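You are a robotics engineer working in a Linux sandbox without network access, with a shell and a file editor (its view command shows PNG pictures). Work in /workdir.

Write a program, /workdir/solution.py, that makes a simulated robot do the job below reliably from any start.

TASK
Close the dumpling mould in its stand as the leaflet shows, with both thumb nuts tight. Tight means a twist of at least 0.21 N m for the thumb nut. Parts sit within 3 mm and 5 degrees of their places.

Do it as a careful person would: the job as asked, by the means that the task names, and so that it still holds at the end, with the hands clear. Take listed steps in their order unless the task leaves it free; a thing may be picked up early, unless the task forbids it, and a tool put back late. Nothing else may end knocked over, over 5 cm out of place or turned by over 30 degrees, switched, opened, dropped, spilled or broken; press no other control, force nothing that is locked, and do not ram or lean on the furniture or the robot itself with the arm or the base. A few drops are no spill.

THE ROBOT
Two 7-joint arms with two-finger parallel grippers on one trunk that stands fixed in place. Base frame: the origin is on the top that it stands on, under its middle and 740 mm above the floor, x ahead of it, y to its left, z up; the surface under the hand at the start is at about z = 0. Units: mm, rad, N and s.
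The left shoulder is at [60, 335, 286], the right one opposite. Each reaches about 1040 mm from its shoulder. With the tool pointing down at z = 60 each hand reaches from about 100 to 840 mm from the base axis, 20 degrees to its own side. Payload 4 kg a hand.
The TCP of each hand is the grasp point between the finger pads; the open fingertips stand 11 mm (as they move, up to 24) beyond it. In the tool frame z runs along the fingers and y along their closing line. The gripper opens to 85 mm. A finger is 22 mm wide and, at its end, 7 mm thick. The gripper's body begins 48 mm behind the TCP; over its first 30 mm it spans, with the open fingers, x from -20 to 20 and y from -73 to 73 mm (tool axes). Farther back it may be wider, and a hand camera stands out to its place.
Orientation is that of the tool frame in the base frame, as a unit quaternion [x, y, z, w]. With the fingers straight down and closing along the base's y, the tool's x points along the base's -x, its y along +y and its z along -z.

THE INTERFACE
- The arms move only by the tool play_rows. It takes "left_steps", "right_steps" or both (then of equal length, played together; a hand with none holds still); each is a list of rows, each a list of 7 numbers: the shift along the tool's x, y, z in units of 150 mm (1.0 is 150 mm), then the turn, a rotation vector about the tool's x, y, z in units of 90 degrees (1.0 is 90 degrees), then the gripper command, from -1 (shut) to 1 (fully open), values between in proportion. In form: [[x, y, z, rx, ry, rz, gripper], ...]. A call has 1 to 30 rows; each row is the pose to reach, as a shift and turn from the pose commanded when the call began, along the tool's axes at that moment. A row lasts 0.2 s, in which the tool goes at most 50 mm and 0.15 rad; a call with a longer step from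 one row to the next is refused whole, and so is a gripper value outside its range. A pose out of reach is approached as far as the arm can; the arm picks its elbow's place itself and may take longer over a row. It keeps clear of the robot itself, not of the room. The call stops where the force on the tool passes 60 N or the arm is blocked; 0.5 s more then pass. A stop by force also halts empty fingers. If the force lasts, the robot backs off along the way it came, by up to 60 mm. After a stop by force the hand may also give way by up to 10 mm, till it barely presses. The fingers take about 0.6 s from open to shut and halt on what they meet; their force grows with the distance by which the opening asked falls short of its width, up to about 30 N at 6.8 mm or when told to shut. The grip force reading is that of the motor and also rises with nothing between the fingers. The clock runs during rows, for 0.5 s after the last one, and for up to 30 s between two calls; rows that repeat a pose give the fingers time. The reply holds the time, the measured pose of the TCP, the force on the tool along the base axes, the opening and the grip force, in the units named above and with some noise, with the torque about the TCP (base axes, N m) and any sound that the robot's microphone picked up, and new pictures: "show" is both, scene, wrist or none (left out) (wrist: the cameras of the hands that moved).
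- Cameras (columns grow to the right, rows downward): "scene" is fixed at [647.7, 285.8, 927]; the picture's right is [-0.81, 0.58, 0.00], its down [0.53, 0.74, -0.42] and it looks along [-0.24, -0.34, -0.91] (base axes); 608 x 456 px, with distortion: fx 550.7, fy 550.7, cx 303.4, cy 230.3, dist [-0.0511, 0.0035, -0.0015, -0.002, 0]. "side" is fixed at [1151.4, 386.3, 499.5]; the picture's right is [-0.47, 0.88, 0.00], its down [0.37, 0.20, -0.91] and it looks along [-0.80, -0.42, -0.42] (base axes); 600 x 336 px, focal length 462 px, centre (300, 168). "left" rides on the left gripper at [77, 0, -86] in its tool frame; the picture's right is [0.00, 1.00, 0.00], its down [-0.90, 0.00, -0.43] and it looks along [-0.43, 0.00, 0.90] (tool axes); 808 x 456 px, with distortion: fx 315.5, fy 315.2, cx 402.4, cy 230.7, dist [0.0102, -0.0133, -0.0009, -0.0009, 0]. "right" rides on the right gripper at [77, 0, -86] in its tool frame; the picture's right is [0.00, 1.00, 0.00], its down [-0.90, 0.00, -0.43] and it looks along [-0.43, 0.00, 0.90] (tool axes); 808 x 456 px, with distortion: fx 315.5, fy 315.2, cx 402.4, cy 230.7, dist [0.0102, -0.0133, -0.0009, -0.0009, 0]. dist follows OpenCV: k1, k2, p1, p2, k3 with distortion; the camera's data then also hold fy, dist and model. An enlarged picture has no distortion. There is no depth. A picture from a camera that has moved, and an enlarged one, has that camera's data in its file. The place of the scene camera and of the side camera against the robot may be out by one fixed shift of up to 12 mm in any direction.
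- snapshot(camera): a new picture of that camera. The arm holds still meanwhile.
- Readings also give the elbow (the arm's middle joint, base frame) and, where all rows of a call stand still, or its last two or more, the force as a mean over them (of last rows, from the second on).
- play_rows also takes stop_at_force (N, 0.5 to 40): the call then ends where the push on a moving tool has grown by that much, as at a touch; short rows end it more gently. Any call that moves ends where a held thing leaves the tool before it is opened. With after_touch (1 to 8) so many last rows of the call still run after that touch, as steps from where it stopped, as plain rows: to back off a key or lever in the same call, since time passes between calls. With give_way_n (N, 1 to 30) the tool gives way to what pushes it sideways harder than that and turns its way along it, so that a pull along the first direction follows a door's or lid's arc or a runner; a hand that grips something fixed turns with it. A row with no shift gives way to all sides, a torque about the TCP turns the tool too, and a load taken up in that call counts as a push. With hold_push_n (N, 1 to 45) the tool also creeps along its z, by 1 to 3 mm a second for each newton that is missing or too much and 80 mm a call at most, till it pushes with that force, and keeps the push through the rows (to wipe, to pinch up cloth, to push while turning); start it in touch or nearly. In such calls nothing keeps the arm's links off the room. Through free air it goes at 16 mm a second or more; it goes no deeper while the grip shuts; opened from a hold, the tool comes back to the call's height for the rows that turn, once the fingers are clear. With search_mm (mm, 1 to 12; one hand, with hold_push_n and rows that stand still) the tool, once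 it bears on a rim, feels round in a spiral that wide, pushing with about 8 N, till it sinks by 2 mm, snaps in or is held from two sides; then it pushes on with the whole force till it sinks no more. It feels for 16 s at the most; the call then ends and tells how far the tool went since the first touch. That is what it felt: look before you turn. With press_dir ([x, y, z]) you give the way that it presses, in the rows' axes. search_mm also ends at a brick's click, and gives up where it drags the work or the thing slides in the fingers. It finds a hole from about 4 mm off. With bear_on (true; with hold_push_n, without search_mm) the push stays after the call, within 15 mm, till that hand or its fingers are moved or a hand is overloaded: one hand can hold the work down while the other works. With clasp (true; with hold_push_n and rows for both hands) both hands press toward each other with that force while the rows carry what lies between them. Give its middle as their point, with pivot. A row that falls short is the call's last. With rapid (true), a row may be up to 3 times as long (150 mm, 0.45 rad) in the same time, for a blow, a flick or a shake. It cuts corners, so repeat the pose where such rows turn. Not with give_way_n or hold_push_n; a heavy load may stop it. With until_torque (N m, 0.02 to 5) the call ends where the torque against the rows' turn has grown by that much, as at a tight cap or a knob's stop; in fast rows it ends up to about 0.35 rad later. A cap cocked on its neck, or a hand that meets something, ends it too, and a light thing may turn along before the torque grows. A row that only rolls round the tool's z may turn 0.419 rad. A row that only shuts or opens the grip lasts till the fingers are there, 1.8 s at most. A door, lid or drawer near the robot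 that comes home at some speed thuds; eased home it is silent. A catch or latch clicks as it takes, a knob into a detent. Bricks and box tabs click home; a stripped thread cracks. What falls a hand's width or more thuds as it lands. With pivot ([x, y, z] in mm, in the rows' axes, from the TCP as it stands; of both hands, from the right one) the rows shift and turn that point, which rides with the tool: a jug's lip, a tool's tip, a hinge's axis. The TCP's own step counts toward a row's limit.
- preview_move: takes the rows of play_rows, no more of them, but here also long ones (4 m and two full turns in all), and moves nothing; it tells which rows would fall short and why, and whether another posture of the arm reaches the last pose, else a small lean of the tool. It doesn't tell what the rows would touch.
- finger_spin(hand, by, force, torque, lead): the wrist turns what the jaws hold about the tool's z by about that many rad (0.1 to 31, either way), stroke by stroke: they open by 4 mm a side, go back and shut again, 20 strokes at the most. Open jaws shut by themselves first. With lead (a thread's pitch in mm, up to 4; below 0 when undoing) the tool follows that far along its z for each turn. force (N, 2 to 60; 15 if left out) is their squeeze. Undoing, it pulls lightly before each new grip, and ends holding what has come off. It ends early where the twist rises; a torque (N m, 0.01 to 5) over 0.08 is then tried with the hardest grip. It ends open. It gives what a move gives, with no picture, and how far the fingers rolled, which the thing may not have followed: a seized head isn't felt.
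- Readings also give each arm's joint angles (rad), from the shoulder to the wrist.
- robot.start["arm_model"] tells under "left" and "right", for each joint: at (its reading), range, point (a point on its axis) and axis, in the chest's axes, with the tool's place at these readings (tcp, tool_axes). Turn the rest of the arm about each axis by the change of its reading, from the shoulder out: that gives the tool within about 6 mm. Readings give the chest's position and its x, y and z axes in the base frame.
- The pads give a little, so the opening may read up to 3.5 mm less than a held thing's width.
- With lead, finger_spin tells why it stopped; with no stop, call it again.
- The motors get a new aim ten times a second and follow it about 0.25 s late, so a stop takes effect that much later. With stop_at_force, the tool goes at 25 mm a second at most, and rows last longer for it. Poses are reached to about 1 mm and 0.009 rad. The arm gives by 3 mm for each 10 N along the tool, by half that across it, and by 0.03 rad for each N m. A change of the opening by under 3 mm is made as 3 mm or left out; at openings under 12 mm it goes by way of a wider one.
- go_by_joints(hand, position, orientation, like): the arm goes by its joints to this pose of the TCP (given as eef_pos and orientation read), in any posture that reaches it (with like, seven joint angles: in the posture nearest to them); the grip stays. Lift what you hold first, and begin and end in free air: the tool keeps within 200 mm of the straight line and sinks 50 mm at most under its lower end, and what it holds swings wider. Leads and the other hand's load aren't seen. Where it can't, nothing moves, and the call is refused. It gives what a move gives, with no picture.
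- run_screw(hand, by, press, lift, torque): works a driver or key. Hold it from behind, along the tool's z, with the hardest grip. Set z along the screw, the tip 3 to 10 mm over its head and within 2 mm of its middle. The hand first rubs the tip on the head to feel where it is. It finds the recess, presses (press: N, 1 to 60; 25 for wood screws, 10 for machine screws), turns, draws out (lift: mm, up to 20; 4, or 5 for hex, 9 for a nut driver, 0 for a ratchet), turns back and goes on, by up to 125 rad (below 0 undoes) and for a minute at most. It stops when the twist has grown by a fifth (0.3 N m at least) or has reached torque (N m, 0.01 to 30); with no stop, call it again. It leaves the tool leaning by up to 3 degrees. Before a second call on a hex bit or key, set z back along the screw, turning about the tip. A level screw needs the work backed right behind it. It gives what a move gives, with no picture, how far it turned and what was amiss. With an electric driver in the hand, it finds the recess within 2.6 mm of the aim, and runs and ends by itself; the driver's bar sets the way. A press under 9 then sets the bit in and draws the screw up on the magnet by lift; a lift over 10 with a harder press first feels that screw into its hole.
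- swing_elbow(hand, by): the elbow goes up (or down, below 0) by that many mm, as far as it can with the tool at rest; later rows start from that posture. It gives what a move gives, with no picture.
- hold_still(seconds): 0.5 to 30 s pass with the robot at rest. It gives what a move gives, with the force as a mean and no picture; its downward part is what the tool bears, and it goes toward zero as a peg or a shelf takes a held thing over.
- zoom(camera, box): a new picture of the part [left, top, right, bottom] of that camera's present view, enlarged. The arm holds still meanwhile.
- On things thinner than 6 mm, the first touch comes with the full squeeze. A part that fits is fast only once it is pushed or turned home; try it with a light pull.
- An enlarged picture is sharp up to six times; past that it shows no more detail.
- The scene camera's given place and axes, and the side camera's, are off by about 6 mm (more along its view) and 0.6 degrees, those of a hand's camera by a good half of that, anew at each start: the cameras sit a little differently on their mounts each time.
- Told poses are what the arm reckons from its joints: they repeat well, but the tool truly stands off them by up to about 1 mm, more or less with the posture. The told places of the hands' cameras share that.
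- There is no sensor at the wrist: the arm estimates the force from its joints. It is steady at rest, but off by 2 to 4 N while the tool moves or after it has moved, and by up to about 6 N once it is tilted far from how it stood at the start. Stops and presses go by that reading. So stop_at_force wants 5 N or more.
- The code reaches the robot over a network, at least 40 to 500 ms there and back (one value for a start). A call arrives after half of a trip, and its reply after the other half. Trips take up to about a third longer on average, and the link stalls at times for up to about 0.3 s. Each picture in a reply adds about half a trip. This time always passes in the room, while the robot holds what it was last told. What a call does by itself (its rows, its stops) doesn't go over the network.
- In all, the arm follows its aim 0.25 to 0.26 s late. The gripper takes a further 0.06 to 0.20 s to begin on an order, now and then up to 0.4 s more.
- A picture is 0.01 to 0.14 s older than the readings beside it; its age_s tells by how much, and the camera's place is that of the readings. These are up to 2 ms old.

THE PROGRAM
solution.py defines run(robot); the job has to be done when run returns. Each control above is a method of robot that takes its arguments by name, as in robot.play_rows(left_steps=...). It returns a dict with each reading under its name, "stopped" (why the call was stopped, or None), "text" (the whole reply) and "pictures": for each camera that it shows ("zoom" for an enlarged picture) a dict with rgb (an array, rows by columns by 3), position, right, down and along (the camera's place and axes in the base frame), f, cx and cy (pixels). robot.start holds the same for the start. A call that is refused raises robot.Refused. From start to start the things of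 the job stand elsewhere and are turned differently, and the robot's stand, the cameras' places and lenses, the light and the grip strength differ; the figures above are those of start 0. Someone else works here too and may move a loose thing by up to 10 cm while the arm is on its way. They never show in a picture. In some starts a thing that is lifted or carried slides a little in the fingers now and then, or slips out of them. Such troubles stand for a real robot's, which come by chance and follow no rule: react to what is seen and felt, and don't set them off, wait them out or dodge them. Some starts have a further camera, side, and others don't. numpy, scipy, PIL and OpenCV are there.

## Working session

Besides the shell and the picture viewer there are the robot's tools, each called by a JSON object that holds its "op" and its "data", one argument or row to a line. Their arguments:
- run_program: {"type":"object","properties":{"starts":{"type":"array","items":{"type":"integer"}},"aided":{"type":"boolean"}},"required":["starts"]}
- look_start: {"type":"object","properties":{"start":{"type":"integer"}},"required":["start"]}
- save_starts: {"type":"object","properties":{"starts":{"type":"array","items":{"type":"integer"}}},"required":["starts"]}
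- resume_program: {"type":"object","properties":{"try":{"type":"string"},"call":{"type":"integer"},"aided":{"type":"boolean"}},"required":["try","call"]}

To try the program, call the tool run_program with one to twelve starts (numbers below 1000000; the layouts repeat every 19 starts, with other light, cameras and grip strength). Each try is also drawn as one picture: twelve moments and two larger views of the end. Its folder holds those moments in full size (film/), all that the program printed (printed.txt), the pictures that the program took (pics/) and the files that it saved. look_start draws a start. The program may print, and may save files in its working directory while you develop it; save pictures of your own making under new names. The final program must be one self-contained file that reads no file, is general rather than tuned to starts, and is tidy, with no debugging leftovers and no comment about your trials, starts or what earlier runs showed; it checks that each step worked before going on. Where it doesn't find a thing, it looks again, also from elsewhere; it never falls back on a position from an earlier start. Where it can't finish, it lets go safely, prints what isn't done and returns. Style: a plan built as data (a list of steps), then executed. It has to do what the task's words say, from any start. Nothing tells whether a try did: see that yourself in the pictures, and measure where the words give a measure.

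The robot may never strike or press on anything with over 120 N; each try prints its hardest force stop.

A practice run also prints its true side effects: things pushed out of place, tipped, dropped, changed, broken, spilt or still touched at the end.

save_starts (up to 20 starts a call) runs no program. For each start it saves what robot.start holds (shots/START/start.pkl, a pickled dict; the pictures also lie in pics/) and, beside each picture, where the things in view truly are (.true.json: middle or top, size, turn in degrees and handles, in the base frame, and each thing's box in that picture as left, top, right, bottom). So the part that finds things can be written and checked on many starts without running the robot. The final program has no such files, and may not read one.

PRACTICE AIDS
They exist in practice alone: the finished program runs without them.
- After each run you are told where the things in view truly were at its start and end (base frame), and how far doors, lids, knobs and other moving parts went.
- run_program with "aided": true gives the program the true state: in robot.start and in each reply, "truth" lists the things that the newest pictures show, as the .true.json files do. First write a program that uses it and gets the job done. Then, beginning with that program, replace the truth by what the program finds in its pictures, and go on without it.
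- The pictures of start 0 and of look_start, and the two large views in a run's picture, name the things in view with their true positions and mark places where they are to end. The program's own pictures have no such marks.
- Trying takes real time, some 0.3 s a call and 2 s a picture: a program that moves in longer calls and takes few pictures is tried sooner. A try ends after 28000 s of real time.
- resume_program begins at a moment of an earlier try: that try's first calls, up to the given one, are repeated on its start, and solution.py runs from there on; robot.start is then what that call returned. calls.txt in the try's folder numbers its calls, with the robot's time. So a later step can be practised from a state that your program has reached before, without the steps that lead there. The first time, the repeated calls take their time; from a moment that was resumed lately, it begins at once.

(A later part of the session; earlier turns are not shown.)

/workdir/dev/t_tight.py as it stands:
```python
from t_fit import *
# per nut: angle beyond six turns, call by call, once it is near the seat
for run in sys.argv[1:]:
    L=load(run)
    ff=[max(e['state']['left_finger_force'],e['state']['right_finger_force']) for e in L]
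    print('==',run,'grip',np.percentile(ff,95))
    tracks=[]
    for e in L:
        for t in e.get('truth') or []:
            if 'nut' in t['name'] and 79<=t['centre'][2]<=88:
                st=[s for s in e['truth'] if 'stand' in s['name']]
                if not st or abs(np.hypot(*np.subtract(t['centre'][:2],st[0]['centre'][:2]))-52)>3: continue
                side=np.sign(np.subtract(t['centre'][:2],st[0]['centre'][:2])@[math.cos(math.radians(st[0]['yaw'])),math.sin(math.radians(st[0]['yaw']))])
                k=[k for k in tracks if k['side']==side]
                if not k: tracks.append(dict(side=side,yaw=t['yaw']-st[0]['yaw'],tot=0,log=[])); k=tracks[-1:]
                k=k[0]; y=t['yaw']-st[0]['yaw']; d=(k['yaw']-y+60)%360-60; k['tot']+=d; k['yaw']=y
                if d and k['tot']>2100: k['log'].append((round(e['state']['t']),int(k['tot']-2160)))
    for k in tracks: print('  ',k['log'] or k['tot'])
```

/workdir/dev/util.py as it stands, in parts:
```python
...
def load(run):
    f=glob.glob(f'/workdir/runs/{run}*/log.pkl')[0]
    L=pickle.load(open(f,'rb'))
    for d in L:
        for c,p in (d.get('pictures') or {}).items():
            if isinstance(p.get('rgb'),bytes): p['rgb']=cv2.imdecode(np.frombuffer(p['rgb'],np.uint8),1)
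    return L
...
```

{"op": "run_program", "data": {
  "starts": [2,7,11,231,242,239],
  "aided": true
}}

```text
start 2: the program ran to its end; ended at 1036 s after 577 calls; force stops 0; side effects: none; picture: runs/030_start2/film.png
truly, at the start (base frame, mm): mould stand middle [272.0, 78.0, 41.0], turned 156.0 degrees; pink mould half middle [374.0, 215.0, 26.0], turned -143.0 degrees; blue mould half middle [460.0, -106.0, 26.0], turned 53.0 degrees; funnel plate middle [444.0, 397.0, 16.0], turned -167.0 degrees; thumb nut middle [468.0, 106.0, 9.0], turned -77.0 degrees; thumb nut middle [533.0, 36.0, 9.0], turned -175.0 degrees; leaflet middle [678.0, 132.0, 133.0], turned -92.0 degrees
truly, at the end (base frame, mm): mould stand middle [272.0, 78.0, 41.0], turned 156.0 degrees; pink mould half middle [283.0, 72.0, 40.0], turned 156.0 degrees; blue mould half middle [261.0, 82.0, 40.0], turned -24.0 degrees; funnel plate middle [274.0, 78.0, 82.0], turned 156.0 degrees; thumb nut middle [320.0, 56.0, 80.0], turned -38.0 degrees; thumb nut middle [225.0, 99.0, 80.0], turned -26.0 degrees
Could not put the pink half in the stand: INJECTED drop of the pink half at [305.7  108.9  120.8  171.74   0.26].
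Could not slide the blue half down beside it: INJECTED drop of the blue half at [290.    55.2  144.9  167.83   0.47].
Could not lay the funnel plate on: INJECTED drop of the funnel plate at [271.    78.   131.    66.59   0.11].
Could not lay the funnel plate on: the funnel plate has moved.
Could not start the first thumb nut: INJECTED drop of the thumb nut at [ 338.8    63.5   129.1  -152.34    0.62].
Could not start the first thumb nut: INJECTED drop of the thumb nut at [ 329.6    59.9   144.8  -156.23    0.26].
The thumb nut by the pink half is down and bears a twist of 0.21 N m.
The thumb nut by the blue half is down and bears a twist of 0.21 N m.
cpu 90 calls 577

start 7: the program ran to its end; ended at 1093 s after 502 calls; force stops 0; side effects: mm plate was dropped, not set down; mm blue was dropped, not set down; picture: runs/030_start7/film.png
truly, at the start (base frame, mm): mould stand middle [357.0, 66.0, 41.0], turned 76.0 degrees; pink mould half middle [273.0, 244.0, 26.0], turned 179.0 degrees; blue mould half middle [388.0, -97.0, 26.0], turned -132.0 degrees; funnel plate middle [501.0, 304.0, 16.0], turned -95.0 degrees; thumb nut middle [500.0, -63.0, 9.0], turned -89.0 degrees; thumb nut middle [517.0, -138.0, 9.0], turned 173.0 degrees; leaflet middle [673.0, 112.0, 133.0], turned -83.0 degrees
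truly, at the end (base frame, mm): mould stand middle [356.0, 65.0, 41.0], turned 75.0 degrees; pink mould half middle [354.0, 53.0, 40.0], turned 75.0 degrees; blue mould half middle [360.0, 77.0, 40.0], turned -105.0 degrees; funnel plate middle [356.0, 64.0, 82.0], turned -105.0 degrees; thumb nut middle [343.0, 15.0, 80.0], turned -76.0 degrees; thumb nut middle [370.0, 115.0, 80.0], turned -148.0 degrees
Could not put the pink half in the stand: INJECTED drop of the pink half at [329.6  113.2  144.7  -72.75   0.23].
Could not slide the blue half down beside it: INJECTED drop of the blue half at [ 359.7    80.7   125.1  -104.06    0.11].
Could not lay the funnel plate on: INJECTED drop of the funnel plate at [397.6  133.2  145.3  138.89   0.11].
The thumb nut by the pink half is down and bears a twist of 0.21 N m.
The thumb nut by the blue half is down and bears a twist of 0.21 N m.
cpu 84 calls 502

start 11: the program ran to its end; ended at 1290 s after 660 calls; force stops 0; side effects: none; picture: runs/030_start11/film.png
truly, at the start (base frame, mm): mould stand middle [390.0, 139.0, 41.0], turned 166.0 degrees; pink mould half middle [575.0, 70.0, 26.0], turned 105.0 degrees; blue mould half middle [511.0, -88.0, 26.0], turned 76.0 degrees; funnel plate middle [681.0, -78.0, 16.0], turned 150.0 degrees; thumb nut middle [282.0, -94.0, 9.0], turned -68.0 degrees; thumb nut middle [372.0, -115.0, 9.0], turned -54.0 degrees; leaflet middle [432.0, -275.0, 133.0], turned -174.0 degrees
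truly, at the end (base frame, mm): mould stand middle [389.0, 141.0, 41.0], turned 166.0 degrees; pink mould half middle [401.0, 138.0, 40.0], turned 165.0 degrees; blue mould half middle [377.0, 144.0, 40.0], turned -15.0 degrees; funnel plate middle [390.0, 141.0, 82.0], turned 165.0 degrees; thumb nut middle [339.0, 153.0, 80.0], turned -118.0 degrees; thumb nut middle [439.0, 128.0, 80.0], turned -10.0 degrees
Could not put the pink half in the stand: the pink half has moved.
Could not put the pink half in the stand: INJECTED drop of the pink half at [438.4  141.2  145.3  151.04   0.36].
Could not slide the blue half down beside it: INJECTED drop of the blue half at [ 421.5    65.5   127.8  -164.26    0.11].
Could not lay the funnel plate on: INJECTED drop of the funnel plate at [ 419.1   117.5   137.4  -106.01    0.16].
Could not start the second thumb nut: INJECTED drop of the thumb nut at [ 337.6   137.5   128.5  -143.75    0.11].
Could not start the second thumb nut: INJECTED drop of the thumb nut at [ 340.4   152.8   130.3  -139.29    0.23].
The thumb nut by the pink half is down and bears a twist of 0.21 N m.
The thumb nut by the blue half is down and bears a twist of 0.21 N m.
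cpu 134 calls 660

start 231: the program ran to its end; ended at 1601 s after 851 calls; force stops 0; side effects: none; picture: runs/030_start231/film.png
truly, at the start (base frame, mm): mould stand middle [460.0, 40.0, 41.0], turned -147.0 degrees; pink mould half middle [630.0, 107.0, 26.0], turned 120.0 degrees; blue mould half middle [224.0, -7.0, 26.0], turned 23.0 degrees; funnel plate middle [672.0, -104.0, 16.0], turned 26.0 degrees; thumb nut middle [279.0, -67.0, 9.0], turned -90.0 degrees; thumb nut middle [305.0, -186.0, 9.0], turned -116.0 degrees; leaflet middle [435.0, -339.0, 133.0], turned -179.0 degrees
truly, at the end (base frame, mm): mould stand middle [460.0, 40.0, 41.0], turned -147.0 degrees; pink mould half middle [471.0, 46.0, 40.0], turned -147.0 degrees; blue mould half middle [449.0, 32.0, 40.0], turned 33.0 degrees; funnel plate middle [461.0, 41.0, 82.0], turned 33.0 degrees; thumb nut middle [504.0, 68.0, 88.0], turned -103.0 degrees; thumb nut middle [882.0, -387.0, 15.0], turned 143.0 degrees; leaflet middle [435.0, -339.0, 133.0], turned -179.0 degrees
CAPPED experiment cap
Could not slide the blue half down beside it: INJECTED drop of the blue half at [ 411.7    25.1   145.3  -149.26    0.16].
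Could not start the first thumb nut: INJECTED drop of the thumb nut at [490.2   60.2  137.2  -95.51   0.16].
Could not start the first thumb nut: INJECTED drop of the thumb nut at [504.7   68.7  129.6  -91.94   0.36].
Could not start the first thumb nut: the thumb nut has moved.
Could not start the first thumb nut: the thumb nut has moved.
Could not start the second thumb nut: the right arm has no clear way to its goal.
Could not start the second thumb nut: the left arm has no clear way to its goal.
Could not start the second thumb nut: the left arm has no clear way to its goal.
Could not start the second thumb nut: the left arm has no clear way to its goal.
Could not start the second thumb nut: the left arm has no clear way to its goal.
Could not start the second thumb nut: the left arm has no clear way to its goal.
Could not start the second thumb nut: the left arm has no clear way to its goal.
Could not start the second thumb nut: the left arm has no clear way to its goal.
cpu 416 calls 851

start 242: the program ran to its end; ended at 1532 s after 851 calls; force stops 0; side effects: mm nut1 is still touched; picture: runs/030_start242/film.png
truly, at the start (base frame, mm): mould stand middle [210.0, 36.0, 41.0], turned -67.0 degrees; pink mould half middle [163.0, 202.0, 26.0], turned -167.0 degrees; blue mould half middle [397.0, -141.0, 26.0], turned -27.0 degrees; funnel plate middle [433.0, 227.0, 16.0], turned 111.0 degrees; thumb nut middle [343.0, 140.0, 9.0], turned 57.0 degrees; thumb nut middle [463.0, -13.0, 9.0], turned 131.0 degrees; leaflet middle [631.0, -8.0, 133.0], turned -94.0 degrees; sealed release wax tub middle [670.0, 590.0, 40.0], turned -78.0 degrees
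truly, at the end (base frame, mm): mould stand middle [210.0, 36.0, 41.0], turned -66.0 degrees; pink mould half middle [205.0, 47.0, 40.0], turned -66.0 degrees; blue mould half middle [215.0, 24.0, 40.0], turned 115.0 degrees; funnel plate middle [210.0, 36.0, 82.0], turned 114.0 degrees; thumb nut middle [189.0, 83.0, 80.0], turned 134.0 degrees; thumb nut middle [231.0, -12.0, 87.0], turned 165.0 degrees; leaflet middle [631.0, -8.0, 133.0], turned -94.0 degrees
CAPPED experiment cap
Could not put the pink half in the stand: the pink half slipped out of the fingers.
Could not slide the blue half down beside it: INJECTED drop of the blue half at [215.5   22.5  123.7  -66.84   0.11].
Could not slide the blue half down beside it: there is no way to take hold of the blue half.
Could not slide the blue half down beside it: there is no way to take hold of the blue half.
Could not slide the blue half down beside it: there is no way to take hold of the blue half.
Could not slide the blue half down beside it: there is no way to take hold of the blue half.
Could not slide the blue half down beside it: there is no way to take hold of the blue half.
Could not slide the blue half down beside it: the blue half slipped out of the fingers.
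Could not slide the blue half down beside it: the pink half does not sit right.
Could not put the pink half in the stand: INJECTED drop of the pink half at [360.9   28.3   57.6  112.72   6.02].
Could not put the pink half in the stand: the right arm has no clear way to its goal.
Could not recover: the right arm has no clear way to its goal.
Could not slide the blue half down beside it: the blue half slipped out of the fingers.
Could not lay the funnel plate on: INJECTED drop of the funnel plate at [ 210.3    35.4   145.1  -156.68    0.57].
Could not lay the funnel plate on: the funnel plate slipped out of the fingers.
Could not start the first thumb nut: INJECTED drop of the thumb nut at [272.2  113.9  145.   -50.67   0.11].
Could not start the first thumb nut: INJECTED drop of the thumb nut at [329.3  129.4   62.8  -81.38  17.97].
Could not start the first thumb nut: the thumb nut slipped out of the fingers.
Could not start the second thumb nut: the thumb nut slipped out of the fingers.
Could not start the second thumb nut: the thumb nut has moved.
Could not start the second thumb nut: the thumb nut slipped out of the fingers.
The thumb nut by the pink half is down and bears a twist of 0.21 N m.
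cpu 326 calls 851

start 239: the program ran to its end; ended at 1547 s after 851 calls; force stops 0; side effects: mm nut1 is still touched; picture: runs/030_start239/film.png
truly, at the start (base frame, mm): mould stand middle [390.0, 139.0, 41.0], turned 166.0 degrees; pink mould half middle [575.0, 71.0, 26.0], turned 105.0 degrees; blue mould half middle [511.0, -87.0, 26.0], turned 76.0 degrees; funnel plate middle [681.0, -78.0, 16.0], turned 150.0 degrees; thumb nut middle [282.0, -93.0, 9.0], turned -68.0 degrees; thumb nut middle [372.0, -115.0, 9.0], turned -54.0 degrees; leaflet middle [432.0, -275.0, 133.0], turned -174.0 degrees
truly, at the end (base frame, mm): mould stand middle [390.0, 140.0, 41.0], turned 166.0 degrees; pink mould half middle [402.0, 138.0, 40.0], turned 166.0 degrees; blue mould half middle [377.0, 144.0, 40.0], turned -13.0 degrees; funnel plate middle [390.0, 141.0, 82.0], turned 167.0 degrees; thumb nut middle [441.0, 128.0, 80.0], turned -48.0 degrees; thumb nut middle [340.0, 153.0, 82.0], turned -53.0 degrees; leaflet middle [432.0, -274.0, 133.0], turned -174.0 degrees
CAPPED experiment cap
Could not put the pink half in the stand: the pink half has moved.
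Could not put the pink half in the stand: INJECTED drop of the pink half at [401.6  135.5   83.5  165.64   0.16].
Could not put the pink half in the stand: the fingers missed the pink half.
Could not put the pink half in the stand: the fingers missed the pink half.
Could not put the pink half in the stand: the fingers missed the pink half.
Could not put the pink half in the stand: the fingers missed the pink half.
Could not put the pink half in the stand: the fingers missed the pink half.
Could not put the pink half in the stand: the fingers missed the pink half.
Could not put the pink half in the stand: the fingers missed the pink half.
Could not slide the blue half down beside it: INJECTED drop of the blue half at [ 439.     36.2   145.2  -152.93    0.16].
Could not lay the funnel plate on: INJECTED drop of the funnel plate at [ 637.4   -46.7    64.9  -117.58    0.23].
Could not start the first thumb nut: INJECTED drop of the thumb nut at [ 440.7   125.5   128.9  -139.4     0.16].
Could not start the first thumb nut: INJECTED drop of the thumb nut at [407.7  -23.8   85.3  -29.71  35.68].
Could not start the second thumb nut: the thumb nut slipped out of the fingers.
The thumb nut by the pink half is down, but the pads slip before the twist reads 0.21 N m.
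cpu 205 calls 851
```

```bash
cd /workdir/dev; python3 t_tight.py 030_start2 030_start7 030_start11 030_start242 030_start239 2>&1 | cut -c1-260; grep -h "meets_twist\|boss_up.*-> \[" /workdir/runs/030_*/trace.txt | cut -c1-170
```

```text
== 030_start2 grip 42.1
   [(698, 19), (705, 22), (709, 23), (714, 24), (718, 25), (729, 26), (733, 27), (748, 28), (758, 29), (763, 30), (777, 31)]
   [(930, 22), (937, 24), (946, 25), (950, 26), (960, 27), (965, 28), (975, 29), (990, 30), (994, 31), (1004, 32)]
== 030_start7 grip 29.2
   [(689, 18), (696, 19), (705, 20), (710, 21), (722, 22), (727, 23), (738, 24), (748, 25), (758, 26), (774, 27)]
   [(933, 19), (940, 20), (949, 21), (954, 22), (965, 23), (970, 24), (985, 25), (996, 26), (1011, 27), (1017, 28), (1041, 29), (1067, 30)]
== 030_start11 grip 28.1
   [(942, 17), (949, 18), (958, 19), (963, 20), (964, 21), (979, 22), (989, 23), (994, 24), (1004, 25), (1020, 26), (1054, 27), (1061, 26), (1068, 27), (1096, 26), (1118, 27), (1120, 26), (1124, 27), (1156, 26), (1160, 27)]
   [(1184, 19), (1191, 20), (1200, 21), (1205, 22), (1215, 23), (1220, 24), (1236, 25), (1246, 26), (1261, 27), (1266, 28)]
== 030_start242 grip 26.0
   [(1422, 18), (1438, 19), (1443, 20), (1448, 21), (1458, 22), (1468, 23), (1474, 24), (1487, 25), (1502, 26)]
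   221.0
== 030_start239 grip 20.1
   [(1209, 11), (1218, 12), (1224, 13), (1238, 14), (1252, 15), (1267, 16), (1282, 17), (1308, 18), (1312, 17), (1327, 18), (1359, 19), (1413, 20)]
   1649.0
  [587 t1044] meets_twist(0.22, 1.25) -> True [ 440.2   127.5   102.   -155.4     0.26] gap 45.2 q [ 0.5   0.55  0.03  1.85 -0.02  0.74 -0.9 ]
  [656 t1284] meets_twist(0.22, 1.25) -> True [ 338.8   153.6   101.7  -139.14    0.32] gap 45.2 q [ 0.67  0.39  0.13  2.18 -0.08  0.58 -1.19]
  [501 t794] meets_twist(0.22, 1.25) -> True [ 319.7    56.    102.   -148.68    0.32] gap 44.9 q [ 1.05  0.47  0.33  2.04 -0.24  0.68 -1.11]
  [570 t1027] meets_twist(0.22, 1.25) -> True [ 225.3    98.3   101.3  -150.34    0.47] gap 44.9 q [ 1.11  0.32  0.21  2.31 -0.13  0.52 -1.33]
  [783 t1294] meets_twist(0.22, 1.25) -> False [ 440.1   127.3   101.9  -179.54    0.36] gap 44.8 q [ 0.91  0.85  0.08  1.22 -0.07  1.07 -0.82]
  [789 t1327] meets_twist(0.22, 1.25) -> False [ 439.8   127.5   101.9  -178.17    0.11] gap 45.1 q [ 0.91  0.85  0.07  1.21 -0.05  1.07 -0.81]
  [795 t1351] meets_twist(0.22, 1.25) -> False [ 439.9   127.5   102.7  -179.77    0.23] gap 44.8 q [ 0.9   0.86  0.06  1.21 -0.06  1.08 -0.84]
  [801 t1376] meets_twist(0.22, 1.25) -> False [ 439.3   126.7   102.   -179.66    0.  ] gap 45.1 q [ 0.9   0.85  0.06  1.22 -0.05  1.07 -0.84]
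  [807 t1400] meets_twist(0.22, 1.25) -> False [440.1  127.3  102.1  180.     0.41] gap 45.1 q [ 0.91  0.86  0.06  1.21 -0.04  1.08 -0.85]
  [813 t1434] meets_twist(0.22, 1.25) -> False [ 439.7   127.8   102.   -177.94    0.36] gap 45.1 q [ 0.89  0.85  0.04  1.21 -0.04  1.07 -0.81]
  [842 t1520] meets_twist(0.22, 1.25) -> True [189.    83.3  101.1  -13.44   0.46] gap 45.1 q [ 0.97  0.61 -0.44  1.83  0.35  0.79  1.32]
  [416 t792] meets_twist(0.22, 1.25) -> True [342.2   14.7  102.1  123.9    0.16] gap 44.8 q [ 0.69  0.55 -0.21  1.87  0.16  0.74 -0.01]
  [485 t1028] meets_twist(0.22, 1.25) -> False [369.   115.5  101.9   90.65   0.16] gap 45.2 q [ 0.31  0.5  -0.4   2.03  0.31  0.67  0.65]
  [491 t1054] meets_twist(0.22, 1.25) -> False [369.5  115.6  101.4   90.16   0.97] gap 45.2 q [ 0.28  0.52 -0.42  2.01  0.3   0.69  0.67]
  [497 t1085] meets_twist(0.22, 1.25) -> True [369.4  115.8  102.   129.69   0.49] gap 45.2 q [ 0.42  0.48 -0.24  2.02  0.16  0.66  0.12]
```

```bash
cd /workdir/dev; awk '/INJECTED drop of the pink/{f=1} f' /workdir/runs/030_start239/trace.txt | grep "locate\|truth\|approach\|pick(\|put_down\|inspect.*-> \[\|has_got" | cut -c1-215 | head -34
```

```text
  [51 t61] has_got_in(pink half) -> False 
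    locate -> (0.90, [408.16 105.14  35.   174.14  90.  ]) (2.5s)
      truth [([383.0, 108.0, 34.0], -7.0, 105)] mine [382.3 107.8  35. ] up [-0.99  0.1   0.  ]
  [74 t95] approach(pink half, [408.16 105.14  35.   174.14  90.  ]) -> (left, Grasp([-8.35 25.49 26.   36.   90.  ] w52 m18 c15.8), False) 
  [79 t100] pick(left, pink half, [408.16 105.14  35.   174.14  90.  ], Grasp([-8.35 25.49 26.   36.   90.  ] w52 m18 c15.8)) !! the fingers missed the pink half
  [81 t104] has_got_in(pink half) -> False 
    locate -> (0.91, [407.96 104.92  35.   172.88  90.  ]) (2.5s)
      truth [([383.0, 108.0, 34.0], -7.0, 105)] mine [382.16 108.14  35.  ] up [-0.99  0.12  0.  ]
  [103 t137] approach(pink half, [407.96 104.92  35.   172.88  90.  ]) -> (left, Grasp([-8.35 25.49 26.   36.   90.  ] w52 m18 c15.8), False) 
  [108 t142] pick(left, pink half, [407.96 104.92  35.   172.88  90.  ], Grasp([-8.35 25.49 26.   36.   90.  ] w52 m18 c15.8)) !! the fingers missed the pink half
  [110 t146] has_got_in(pink half) -> False 
    locate -> (0.91, [407.7  104.71  35.   171.8   90.  ]) (2.7s)
      truth [([382.0, 109.0, 34.0], -9.0, 105)] mine [381.96 108.42  35.  ] up [-0.99  0.14  0.  ]
  [134 t182] approach(pink half, [407.7  104.71  35.   171.8   90.  ]) -> (left, Grasp([-8.35 25.49 26.   36.   90.  ] w52 m18 c15.8), False) 
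  [139 t188] pick(left, pink half, [407.7  104.71  35.   171.8   90.  ], Grasp([-8.35 25.49 26.   36.   90.  ] w52 m18 c15.8)) !! the fingers missed the pink half
  [141 t190] has_got_in(pink half) -> False 
    locate -> (0.91, [407.38 104.64  35.   170.99  90.  ]) (2.9s)
      truth [([382.0, 109.0, 34.0], -9.0, 105)] mine [381.7  108.71  35.  ] up [-0.99  0.16  0.  ]
  [164 t226] approach(pink half, [407.38 104.64  35.   170.99  90.  ]) -> (left, Grasp([-8.35 25.49 26.   36.   90.  ] w52 m18 c15.8), False) 
  [169 t231] pick(left, pink half, [407.38 104.64  35.   170.99  90.  ], Grasp([-8.35 25.49 26.   36.   90.  ] w52 m18 c15.8)) !! the fingers missed the pink half
  [171 t234] has_got_in(pink half) -> False 
    locate -> (0.91, [406.99 104.66  35.   170.08  90.  ]) (3.0s)
      truth [([382.0, 109.0, 34.0], -9.0, 105)] mine [381.38 109.14  35.  ] up [-0.99  0.17  0.  ]
  [194 t270] approach(pink half, [406.99 104.66  35.   170.08  90.  ]) -> (left, Grasp([-8.35 25.49 26.   36.   90.  ] w52 m18 c15.8), False) 
  [199 t276] pick(left, pink half, [406.99 104.66  35.   170.08  90.  ], Grasp([-8.35 25.49 26.   36.   90.  ] w52 m18 c15.8)) !! the fingers missed the pink half
  [201 t279] has_got_in(pink half) -> False 
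    locate -> (0.91, [406.51 104.68  35.   168.95  90.  ]) (3.0s)
      truth [([381.0, 110.0, 34.0], -11.0, 105)] mine [380.99 109.66  35.  ] up [-0.98  0.19  0.  ]
  [223 t313] approach(pink half, [406.51 104.68  35.   168.95  90.  ]) -> (left, Grasp([-8.35 25.49 26.   36.   90.  ] w52 m18 c15.8), False) 
  [228 t319] pick(left, pink half, [406.51 104.68  35.   168.95  90.  ], Grasp([-8.35 25.49 26.   36.   90.  ] w52 m18 c15.8)) !! the fingers missed the pink half
  [230 t322] has_got_in(pink half) -> False 
    locate -> (0.91, [405.95 104.82  35.   168.1   90.  ]) (2.9s)
      truth [([381.0, 110.0, 34.0], -12.0, 105)] mine [380.51 110.18  35.  ] up [-0.98  0.21  0.  ]
  [253 t359] approach(pink half, [405.95 104.82  35.   168.1   90.  ]) -> (left, Grasp([-8.35 25.49 26.   36.   90.  ] w52 m18 c15.8), False) 
```

```bash
cd /workdir/dev; python3 - <<'E'
import pickle
L={d['n']:d for d in pickle.load(open('/workdir/runs/030_start239/log.pkl','rb'))}
print([L[n]['state']['left_finger_gap'] for n in (79,108,139,169)])
E
awk '/INJECTED drop of the blue/{f=1} f' /workdir/runs/030_start242/trace.txt | grep "truth\|approach\|pick(\|put_down\|preview\|Could" | cut -c1-200 | head -30; echo; awk '/INJECTED drop of the thumb/{f=1} f' /workdir/runs/030_start231/trace.txt | grep "truth\|approach\|pick(\|put_down\|overview\|Could" | cut -c1-200 | head -24
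```

```text
[57.0, 57.0, 57.0, 57.0]
Could not slide the blue half down beside it: INJECTED drop of the blue half at [215.5   22.5  123.7  -66.84   0.11].
      truth [([184.0, 71.0, 58.0], 66.0, 25)] mine [184.1  69.6  57. ] up [-0.17  0.44  0.88]
  [97 t119] approach(blue half, [188.43  58.07  34.1   68.25  28.26]) !! there is no way to take hold of the blue half
Could not slide the blue half down beside it: there is no way to take hold of the blue half.
      truth [([184.0, 71.0, 58.0], 66.0, 25)] mine [183.93  69.57  57.  ] up [-0.15  0.42  0.9 ]
  [116 t158] approach(blue half, [187.77  58.64  33.73  67.3   26.48]) !! there is no way to take hold of the blue half
Could not slide the blue half down beside it: there is no way to take hold of the blue half.
      truth [([184.0, 71.0, 58.0], 66.0, 25)] mine [183.77  69.64  56.5 ] up [-0.14  0.4   0.91]
  [143 t234] approach(blue half, [187.39  59.21  32.96  67.89  25.12]) !! there is no way to take hold of the blue half
Could not slide the blue half down beside it: there is no way to take hold of the blue half.
      truth [([184.0, 71.0, 58.0], 66.0, 25)] mine [183.89  69.71  57.  ] up [-0.14  0.42  0.9 ]
  [163 t281] approach(blue half, [187.48  58.9   33.63  67.68  25.97]) !! there is no way to take hold of the blue half
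Could not slide the blue half down beside it: there is no way to take hold of the blue half.
      truth [([184.0, 71.0, 58.0], 66.0, 25)] mine [183.48  69.4   56.5 ] up [-0.14  0.41  0.9 ]
  [190 t357] approach(blue half, [187.1   58.87  33.01  65.51  25.37]) !! there is no way to take hold of the blue half
Could not slide the blue half down beside it: there is no way to take hold of the blue half.
      truth [([184.0, 71.0, 58.0], 66.0, 25)] mine [184.1   69.37  57.5 ] up [ 0.91 -0.31  0.28]
  [227 t449] approach(blue half, [ 160.45   77.34   50.23 -129.4    73.75]) -> (left, Grasp([  5.78 -26.97  26.    24.    90.  ] w52 m18 c15.2), False) 
  [233 t456] pick(left, blue half, [ 160.45   77.34   50.23 -129.4    73.75], Grasp([  5.78 -26.97  26.    24.    90.  ] w52 m18 c15.2)) -> None at [ 172.6    76.8   110.2  -108.     16.43] q [ 0.52  
  [236 t468] put_down(left) !! the blue half slipped out of the fingers
Could not slide the blue half down beside it: the blue half slipped out of the fingers.
Could not slide the blue half down beside it: the pink half does not sit right.
      truth [([214.0, 29.0, 35.0], -67.0, 74)] mine [213.1  29.   35. ] up [ 0.39 -0.92  0.  ]
  [264 t504] approach(pink half, [202.89  52.91  35.   -66.88  90.  ]) -> (left, Grasp([-14.12   0.    27.48 180.    84.  ] w52 m18 c16.2), False) 
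  [270 t512] pick(left, pink half, [202.89  52.91  35.   -66.88  90.  ], Grasp([-14.12   0.    27.48 180.    84.  ] w52 m18 c16.2)) -> None at [214.6   25.9   76.3  112.87   5.82] q [ 1.08  0.52 -0.02
  [272 t514] put_down(left) !! INJECTED drop of the pink half at [360.9   28.3   57.6  112.72   6.02]
Could not put the pink half in the stand: INJECTED drop of the pink half at [360.9   28.3   57.6  112.72   6.02].
      truth [([361.0, -20.0, 26.0], -65.0, 58)] mine [360.7 -19.4  26. ] up [ 0.35 -0.78  0.52]
  [302 t564] approach(pink half, [351.5    0.88  12.59 -64.93  58.94]) -> (right, Grasp([ 0.   0.  40.2  0.   0. ] w52 m18 c0.0), True) 
  [308 t571] pick(right, pink half, [351.5    0.88  12.59 -64.93  58.94], Grasp([ 0.   0.  40.2  0.   0. ] w52 m18 c0.0)) -> None at [372.7  -45.1   51.5  -64.75  58.97] q [ 2.44 -1.77  1.66  1.95  0.

Could not start the first thumb nut: INJECTED drop of the thumb nut at [490.2   60.2  137.2  -95.51   0.16].
      truth [([429.0, 33.0, 84.0], -59.0, 49), ([305.0, -186.0, 9.0], -116.0, 0)] mine [425.   34.9  88. ] up [1.   0.01 0.  ]
  [230 t373] approach(thumb nut by the pink half, [ 306.3  -186.15    0.     -0.      0.  ]) -> (right, Grasp([  0.     0.    30.16 180.     0.  ] w30 m18 c0.0), True) 
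  [237 t382] pick(right, thumb nut, [ 306.3  -186.15    0.     -0.      0.  ], Grasp([  0.     0.    30.16 180.     0.  ] w30 m18 c0.0)) -> None at [ 305.4  -186.1    57.1   180.      0.26] q [ 0.83  
Could not start the first thumb nut: INJECTED drop of the thumb nut at [504.7   68.7  129.6  -91.94   0.36].
      truth [([429.0, 33.0, 84.0], -59.0, 49), ([882.0, -387.0, 15.0], 143.0, 90)] mine [425.9  33.4  87. ] up [ 0.  0. -1.]
  [272 t432] overview(None) -> _ 
      truth [([429.0, 33.0, 84.0], -59.0, 49), ([882.0, -387.0, 15.0], 143.0, 90)] mine [427.   33.5  86. ] up [-0.98 -0.22  0.  ]
  [295 t499] approach(thumb nut by the pink half, [437.74  35.9   86.   102.58  90.  ]) -> (left, Grasp([ -0.   -16.26  26.58 -90.    36.  ] w30 m18 c9.8), False) 
  [299 t504] pick(left, thumb nut, [437.74  35.9   86.   102.58  90.  ], Grasp([ -0.   -16.26  26.58 -90.    36.  ] w30 m18 c9.8)) !! the thumb nut has moved
Could not start the first thumb nut: the thumb nut has moved.
      truth [([429.0, 33.0, 84.0], -59.0, 49), ([882.0, -387.0, 15.0], 143.0, 90)] mine [407.1 -13.5  46. ] up [-1.   -0.08  0.  ]
      truth [([429.0, 33.0, 84.0], -59.0, 49), ([882.0, -387.0, 15.0], 143.0, 90)] mine [426.74  32.9   86.  ] up [-0.6   0.31  0.73]
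  [351 t592] approach(thumb nut by the pink half, [433.39  29.49  77.93 -12.26  42.78]) -> (right, Grasp([   3.99    2.3    32.68 -150.     12.  ] w30 m18 c7.6), False) 
  [352 t592] pick(right, thumb nut, [433.39  29.49  77.93 -12.26  42.78], Grasp([   3.99    2.3    32.68 -150.     12.  ] w30 m18 c7.6)) !! the thumb nut has moved
Could not start the first thumb nut: the thumb nut has moved.
      truth [([429.0, 33.0, 84.0], -59.0, 49), ([882.0, -387.0, 15.0], 143.0, 90)] mine [360.3  10.2  14.6] up [-0.75 -0.66  0.  ]
      truth [([429.0, 33.0, 84.0], -59.0, 49), ([882.0, -387.0, 15.0], 143.0, 90)] mine [426.89  32.99  86.  ] up [-0.67  0.23  0.7 ]
  [401 t670] approach(thumb nut by the pink half, [434.29  30.51  78.25  -0.2   45.21]) -> (right, Grasp([  4.61  -0.    32.68 180.    12.  ] w30 m18 c7.6), False) 
  [407 t678] pick(right, thumb nut, [434.29  30.51  78.25  -0.2   45.21], Grasp([  4.61  -0.    32.68 180.    12.  ] w30 m18 c7.6)) -> None at [406.4   43.3  127.7  178.2   33.95] q [ 1.38  0.7   0.34
  [413 t689] put_down(right) -> None 
  [418 t700] approach(thumb nut by the pink half, [391.36 151.29   0.01  -0.     0.  ]) -> (right, Grasp([   0.      0.     30.16 -150.      0.  ] w30 m18 c0.0), True) 
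  [425 t708] pick(right, thumb nut, [391.36 151.29   0.01  -0.     0.  ], Grasp([   0.      0.     30.16 -150.      0.  ] w30 m18 c0.0)) -> None at [ 391.4   151.7    57.   -149.98    0.11] q [ 0.9   
  [452 t745] overview(None) -> _ 
```

```bash
cd /workdir/dev; ls; wc -l src/*; cat build.sh; cat ed.py
```

```text
base0.py
base1.py
build.sh
caps.py
col.py
devlog.py
dims.py
e1.py
e2.py
e3.py
e4.py
e5.py
e6.py
e7.py
ed.py
exp1.py
exp10.py
exp11.py
exp2.py
exp3.py
exp4.py
exp5.py
exp6.py
exp7.py
exp8.py
exp9.py
faults.py
kin.py
mk_nuts.py
notight.py
par.py
src
src_v1
src_v2
src_v3
src_v4
src_v5
t_a.py
t_b.py
t_back.py
t_elbow.py
t_fit.py
t_fit2.py
t_fit3.py
t_flip.py
t_fs.py
t_g2.py
t_grasp.py
t_ik.py
t_ikfit.py
t_leaf.py
t_limb.py
t_list.py
t_loc.py
t_log.py
t_misc.py
t_new.py
t_nut.py
t_nut2.py
t_nut3.py
t_pic.py
t_post.py
t_route.py
t_seat.py
t_survey.py
t_tight.py
t_unm.py
t_v.py
tr.sh
util.py
  194 src/1_geometry.py
  160 src/2_shapes.py
  309 src/3_vision.py
  327 src/4_arms.py
  707 src/5_cell.py
   58 src/6_plan.py
 1755 total
#!/bin/bash
# build.sh [final | dev [extra files]]
cd /workdir/dev; mode=$1; shift
if [ "$mode" = final ]; then cat src/*.py > ../solution.py; else cat src/*.py "$@" devlog.py > ../solution.py; fi
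python3 -m py_compile ../solution.py && wc -l ../solution.py; python3 -m pyflakes ../solution.py 2>/dev/null
def sub(path, old, new, count=1):
    path='/workdir/dev/'+path
    s=open(path).read(); assert old in s, (path, old); open(path,'w').write(s.replace(old,new,count))
def between(path, a, b, new):
    path='/workdir/dev/'+path
    s=open(path).read(); i=s.index(a); j=s.index(b,i); open(path,'w').write(s[:i]+new+s[j:])
G,S,V,A,C,P=('src/'+n+'.py' for n in('1_geometry','2_shapes','3_vision','4_arms','5_cell','6_plan'))
```

```bash
cd /workdir/dev; cat src/6_plan.py
```

```text
# ---------------------------------------------------------------- the plan

PINK_HALF = Part("pink half", PINK, (-13.3, FLOOR, 0),
                 [(-11, RIM + 6), (-11, RIM - 5), (-11, FLOOR + 2), (-13.7, FLOOR + 2), (-13.7, FLOOR - 1)])
BLUE_HALF = Part("blue half", BLUE, (13, FLOOR, math.pi),
                 [(14.3, SHOULDER + 6), (14.3, SHOULDER - 7), (14.3, RIM + 6), (13, RIM + 3),
                  (13, RIM - 5), (13, FLOOR - 1)])
FUNNEL_PLATE = Part("funnel plate", PLATE, (0, SHOULDER, 0),
                    [(0, STUD_TOP + 5), (0, STUD_TOP - 6), (0, SHOULDER - 1)])
NUTS = [Part(f"thumb nut by the {colour} half", NUT, (x, SHOULDER + PLATE_THICKNESS, 0),
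             [(x, STUD_TOP + 5), (x, STUD_TOP - 4.2)])
        for colour, x in (("pink", -STUD_X), ("blue", STUD_X))]

PARTS = [PINK_HALF, BLUE_HALF, FUNNEL_PLATE, *NUTS]

# A step is done while its thing is in the cell's list named by record; it waits for its needs to be in place.
Step = namedtuple("Step", "task action thing record needs")

PLAN = [
    Step("find the stand", Cell.look_over, STAND, "found", []),
    Step("put the pink half in the stand", Cell.place, PINK_HALF, "seated", [STAND]),
    Step("slide the blue half down beside it", Cell.place, BLUE_HALF, "seated", [PINK_HALF]),
    Step("lay the funnel plate on", Cell.place, FUNNEL_PLATE, "seated", [PINK_HALF, BLUE_HALF]),
    Step("start the first thumb nut", Cell.place, NUTS[0], "seated", [FUNNEL_PLATE]),
    Step("start the second thumb nut", Cell.place, NUTS[1], "seated", [FUNNEL_PLATE]),
    Step("tighten the first thumb nut", Cell.tighten, NUTS[0], "tight", [NUTS[0]]),
    Step("tighten the second thumb nut", Cell.tighten, NUTS[1], "tight", [NUTS[1]]),
]
ATTEMPTS = 12


def run(robot):
    cell = Cell(robot, PARTS)
    attempts = {step.task: 0 for step in PLAN}

    def attempt(task, action, thing=None):
        try:
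            action(cell, thing)
        except (Trouble, robot.Refused) as trouble:
            print(f"Could not {task}: {trouble}.")
            return False
        return True

    def undone():
        return [step for step in PLAN if step.thing not in getattr(cell, step.record)]

    def is_ready(step):
        return attempts[step.task] < ATTEMPTS and all(need in cell.found + cell.seated for need in step.needs)

    while step := next(filter(is_ready, undone()), None):
        attempts[step.task] += 1
        if not attempt(step.task, step.action, step.thing):
            recovered = any(attempt("recover", Cell.recover) for _ in range(3))
            if not recovered:
                break
    attempt("take the hands clear", Cell.withdraw)
    for step in undone():
        print(f"Not done: {step.task}.")
```

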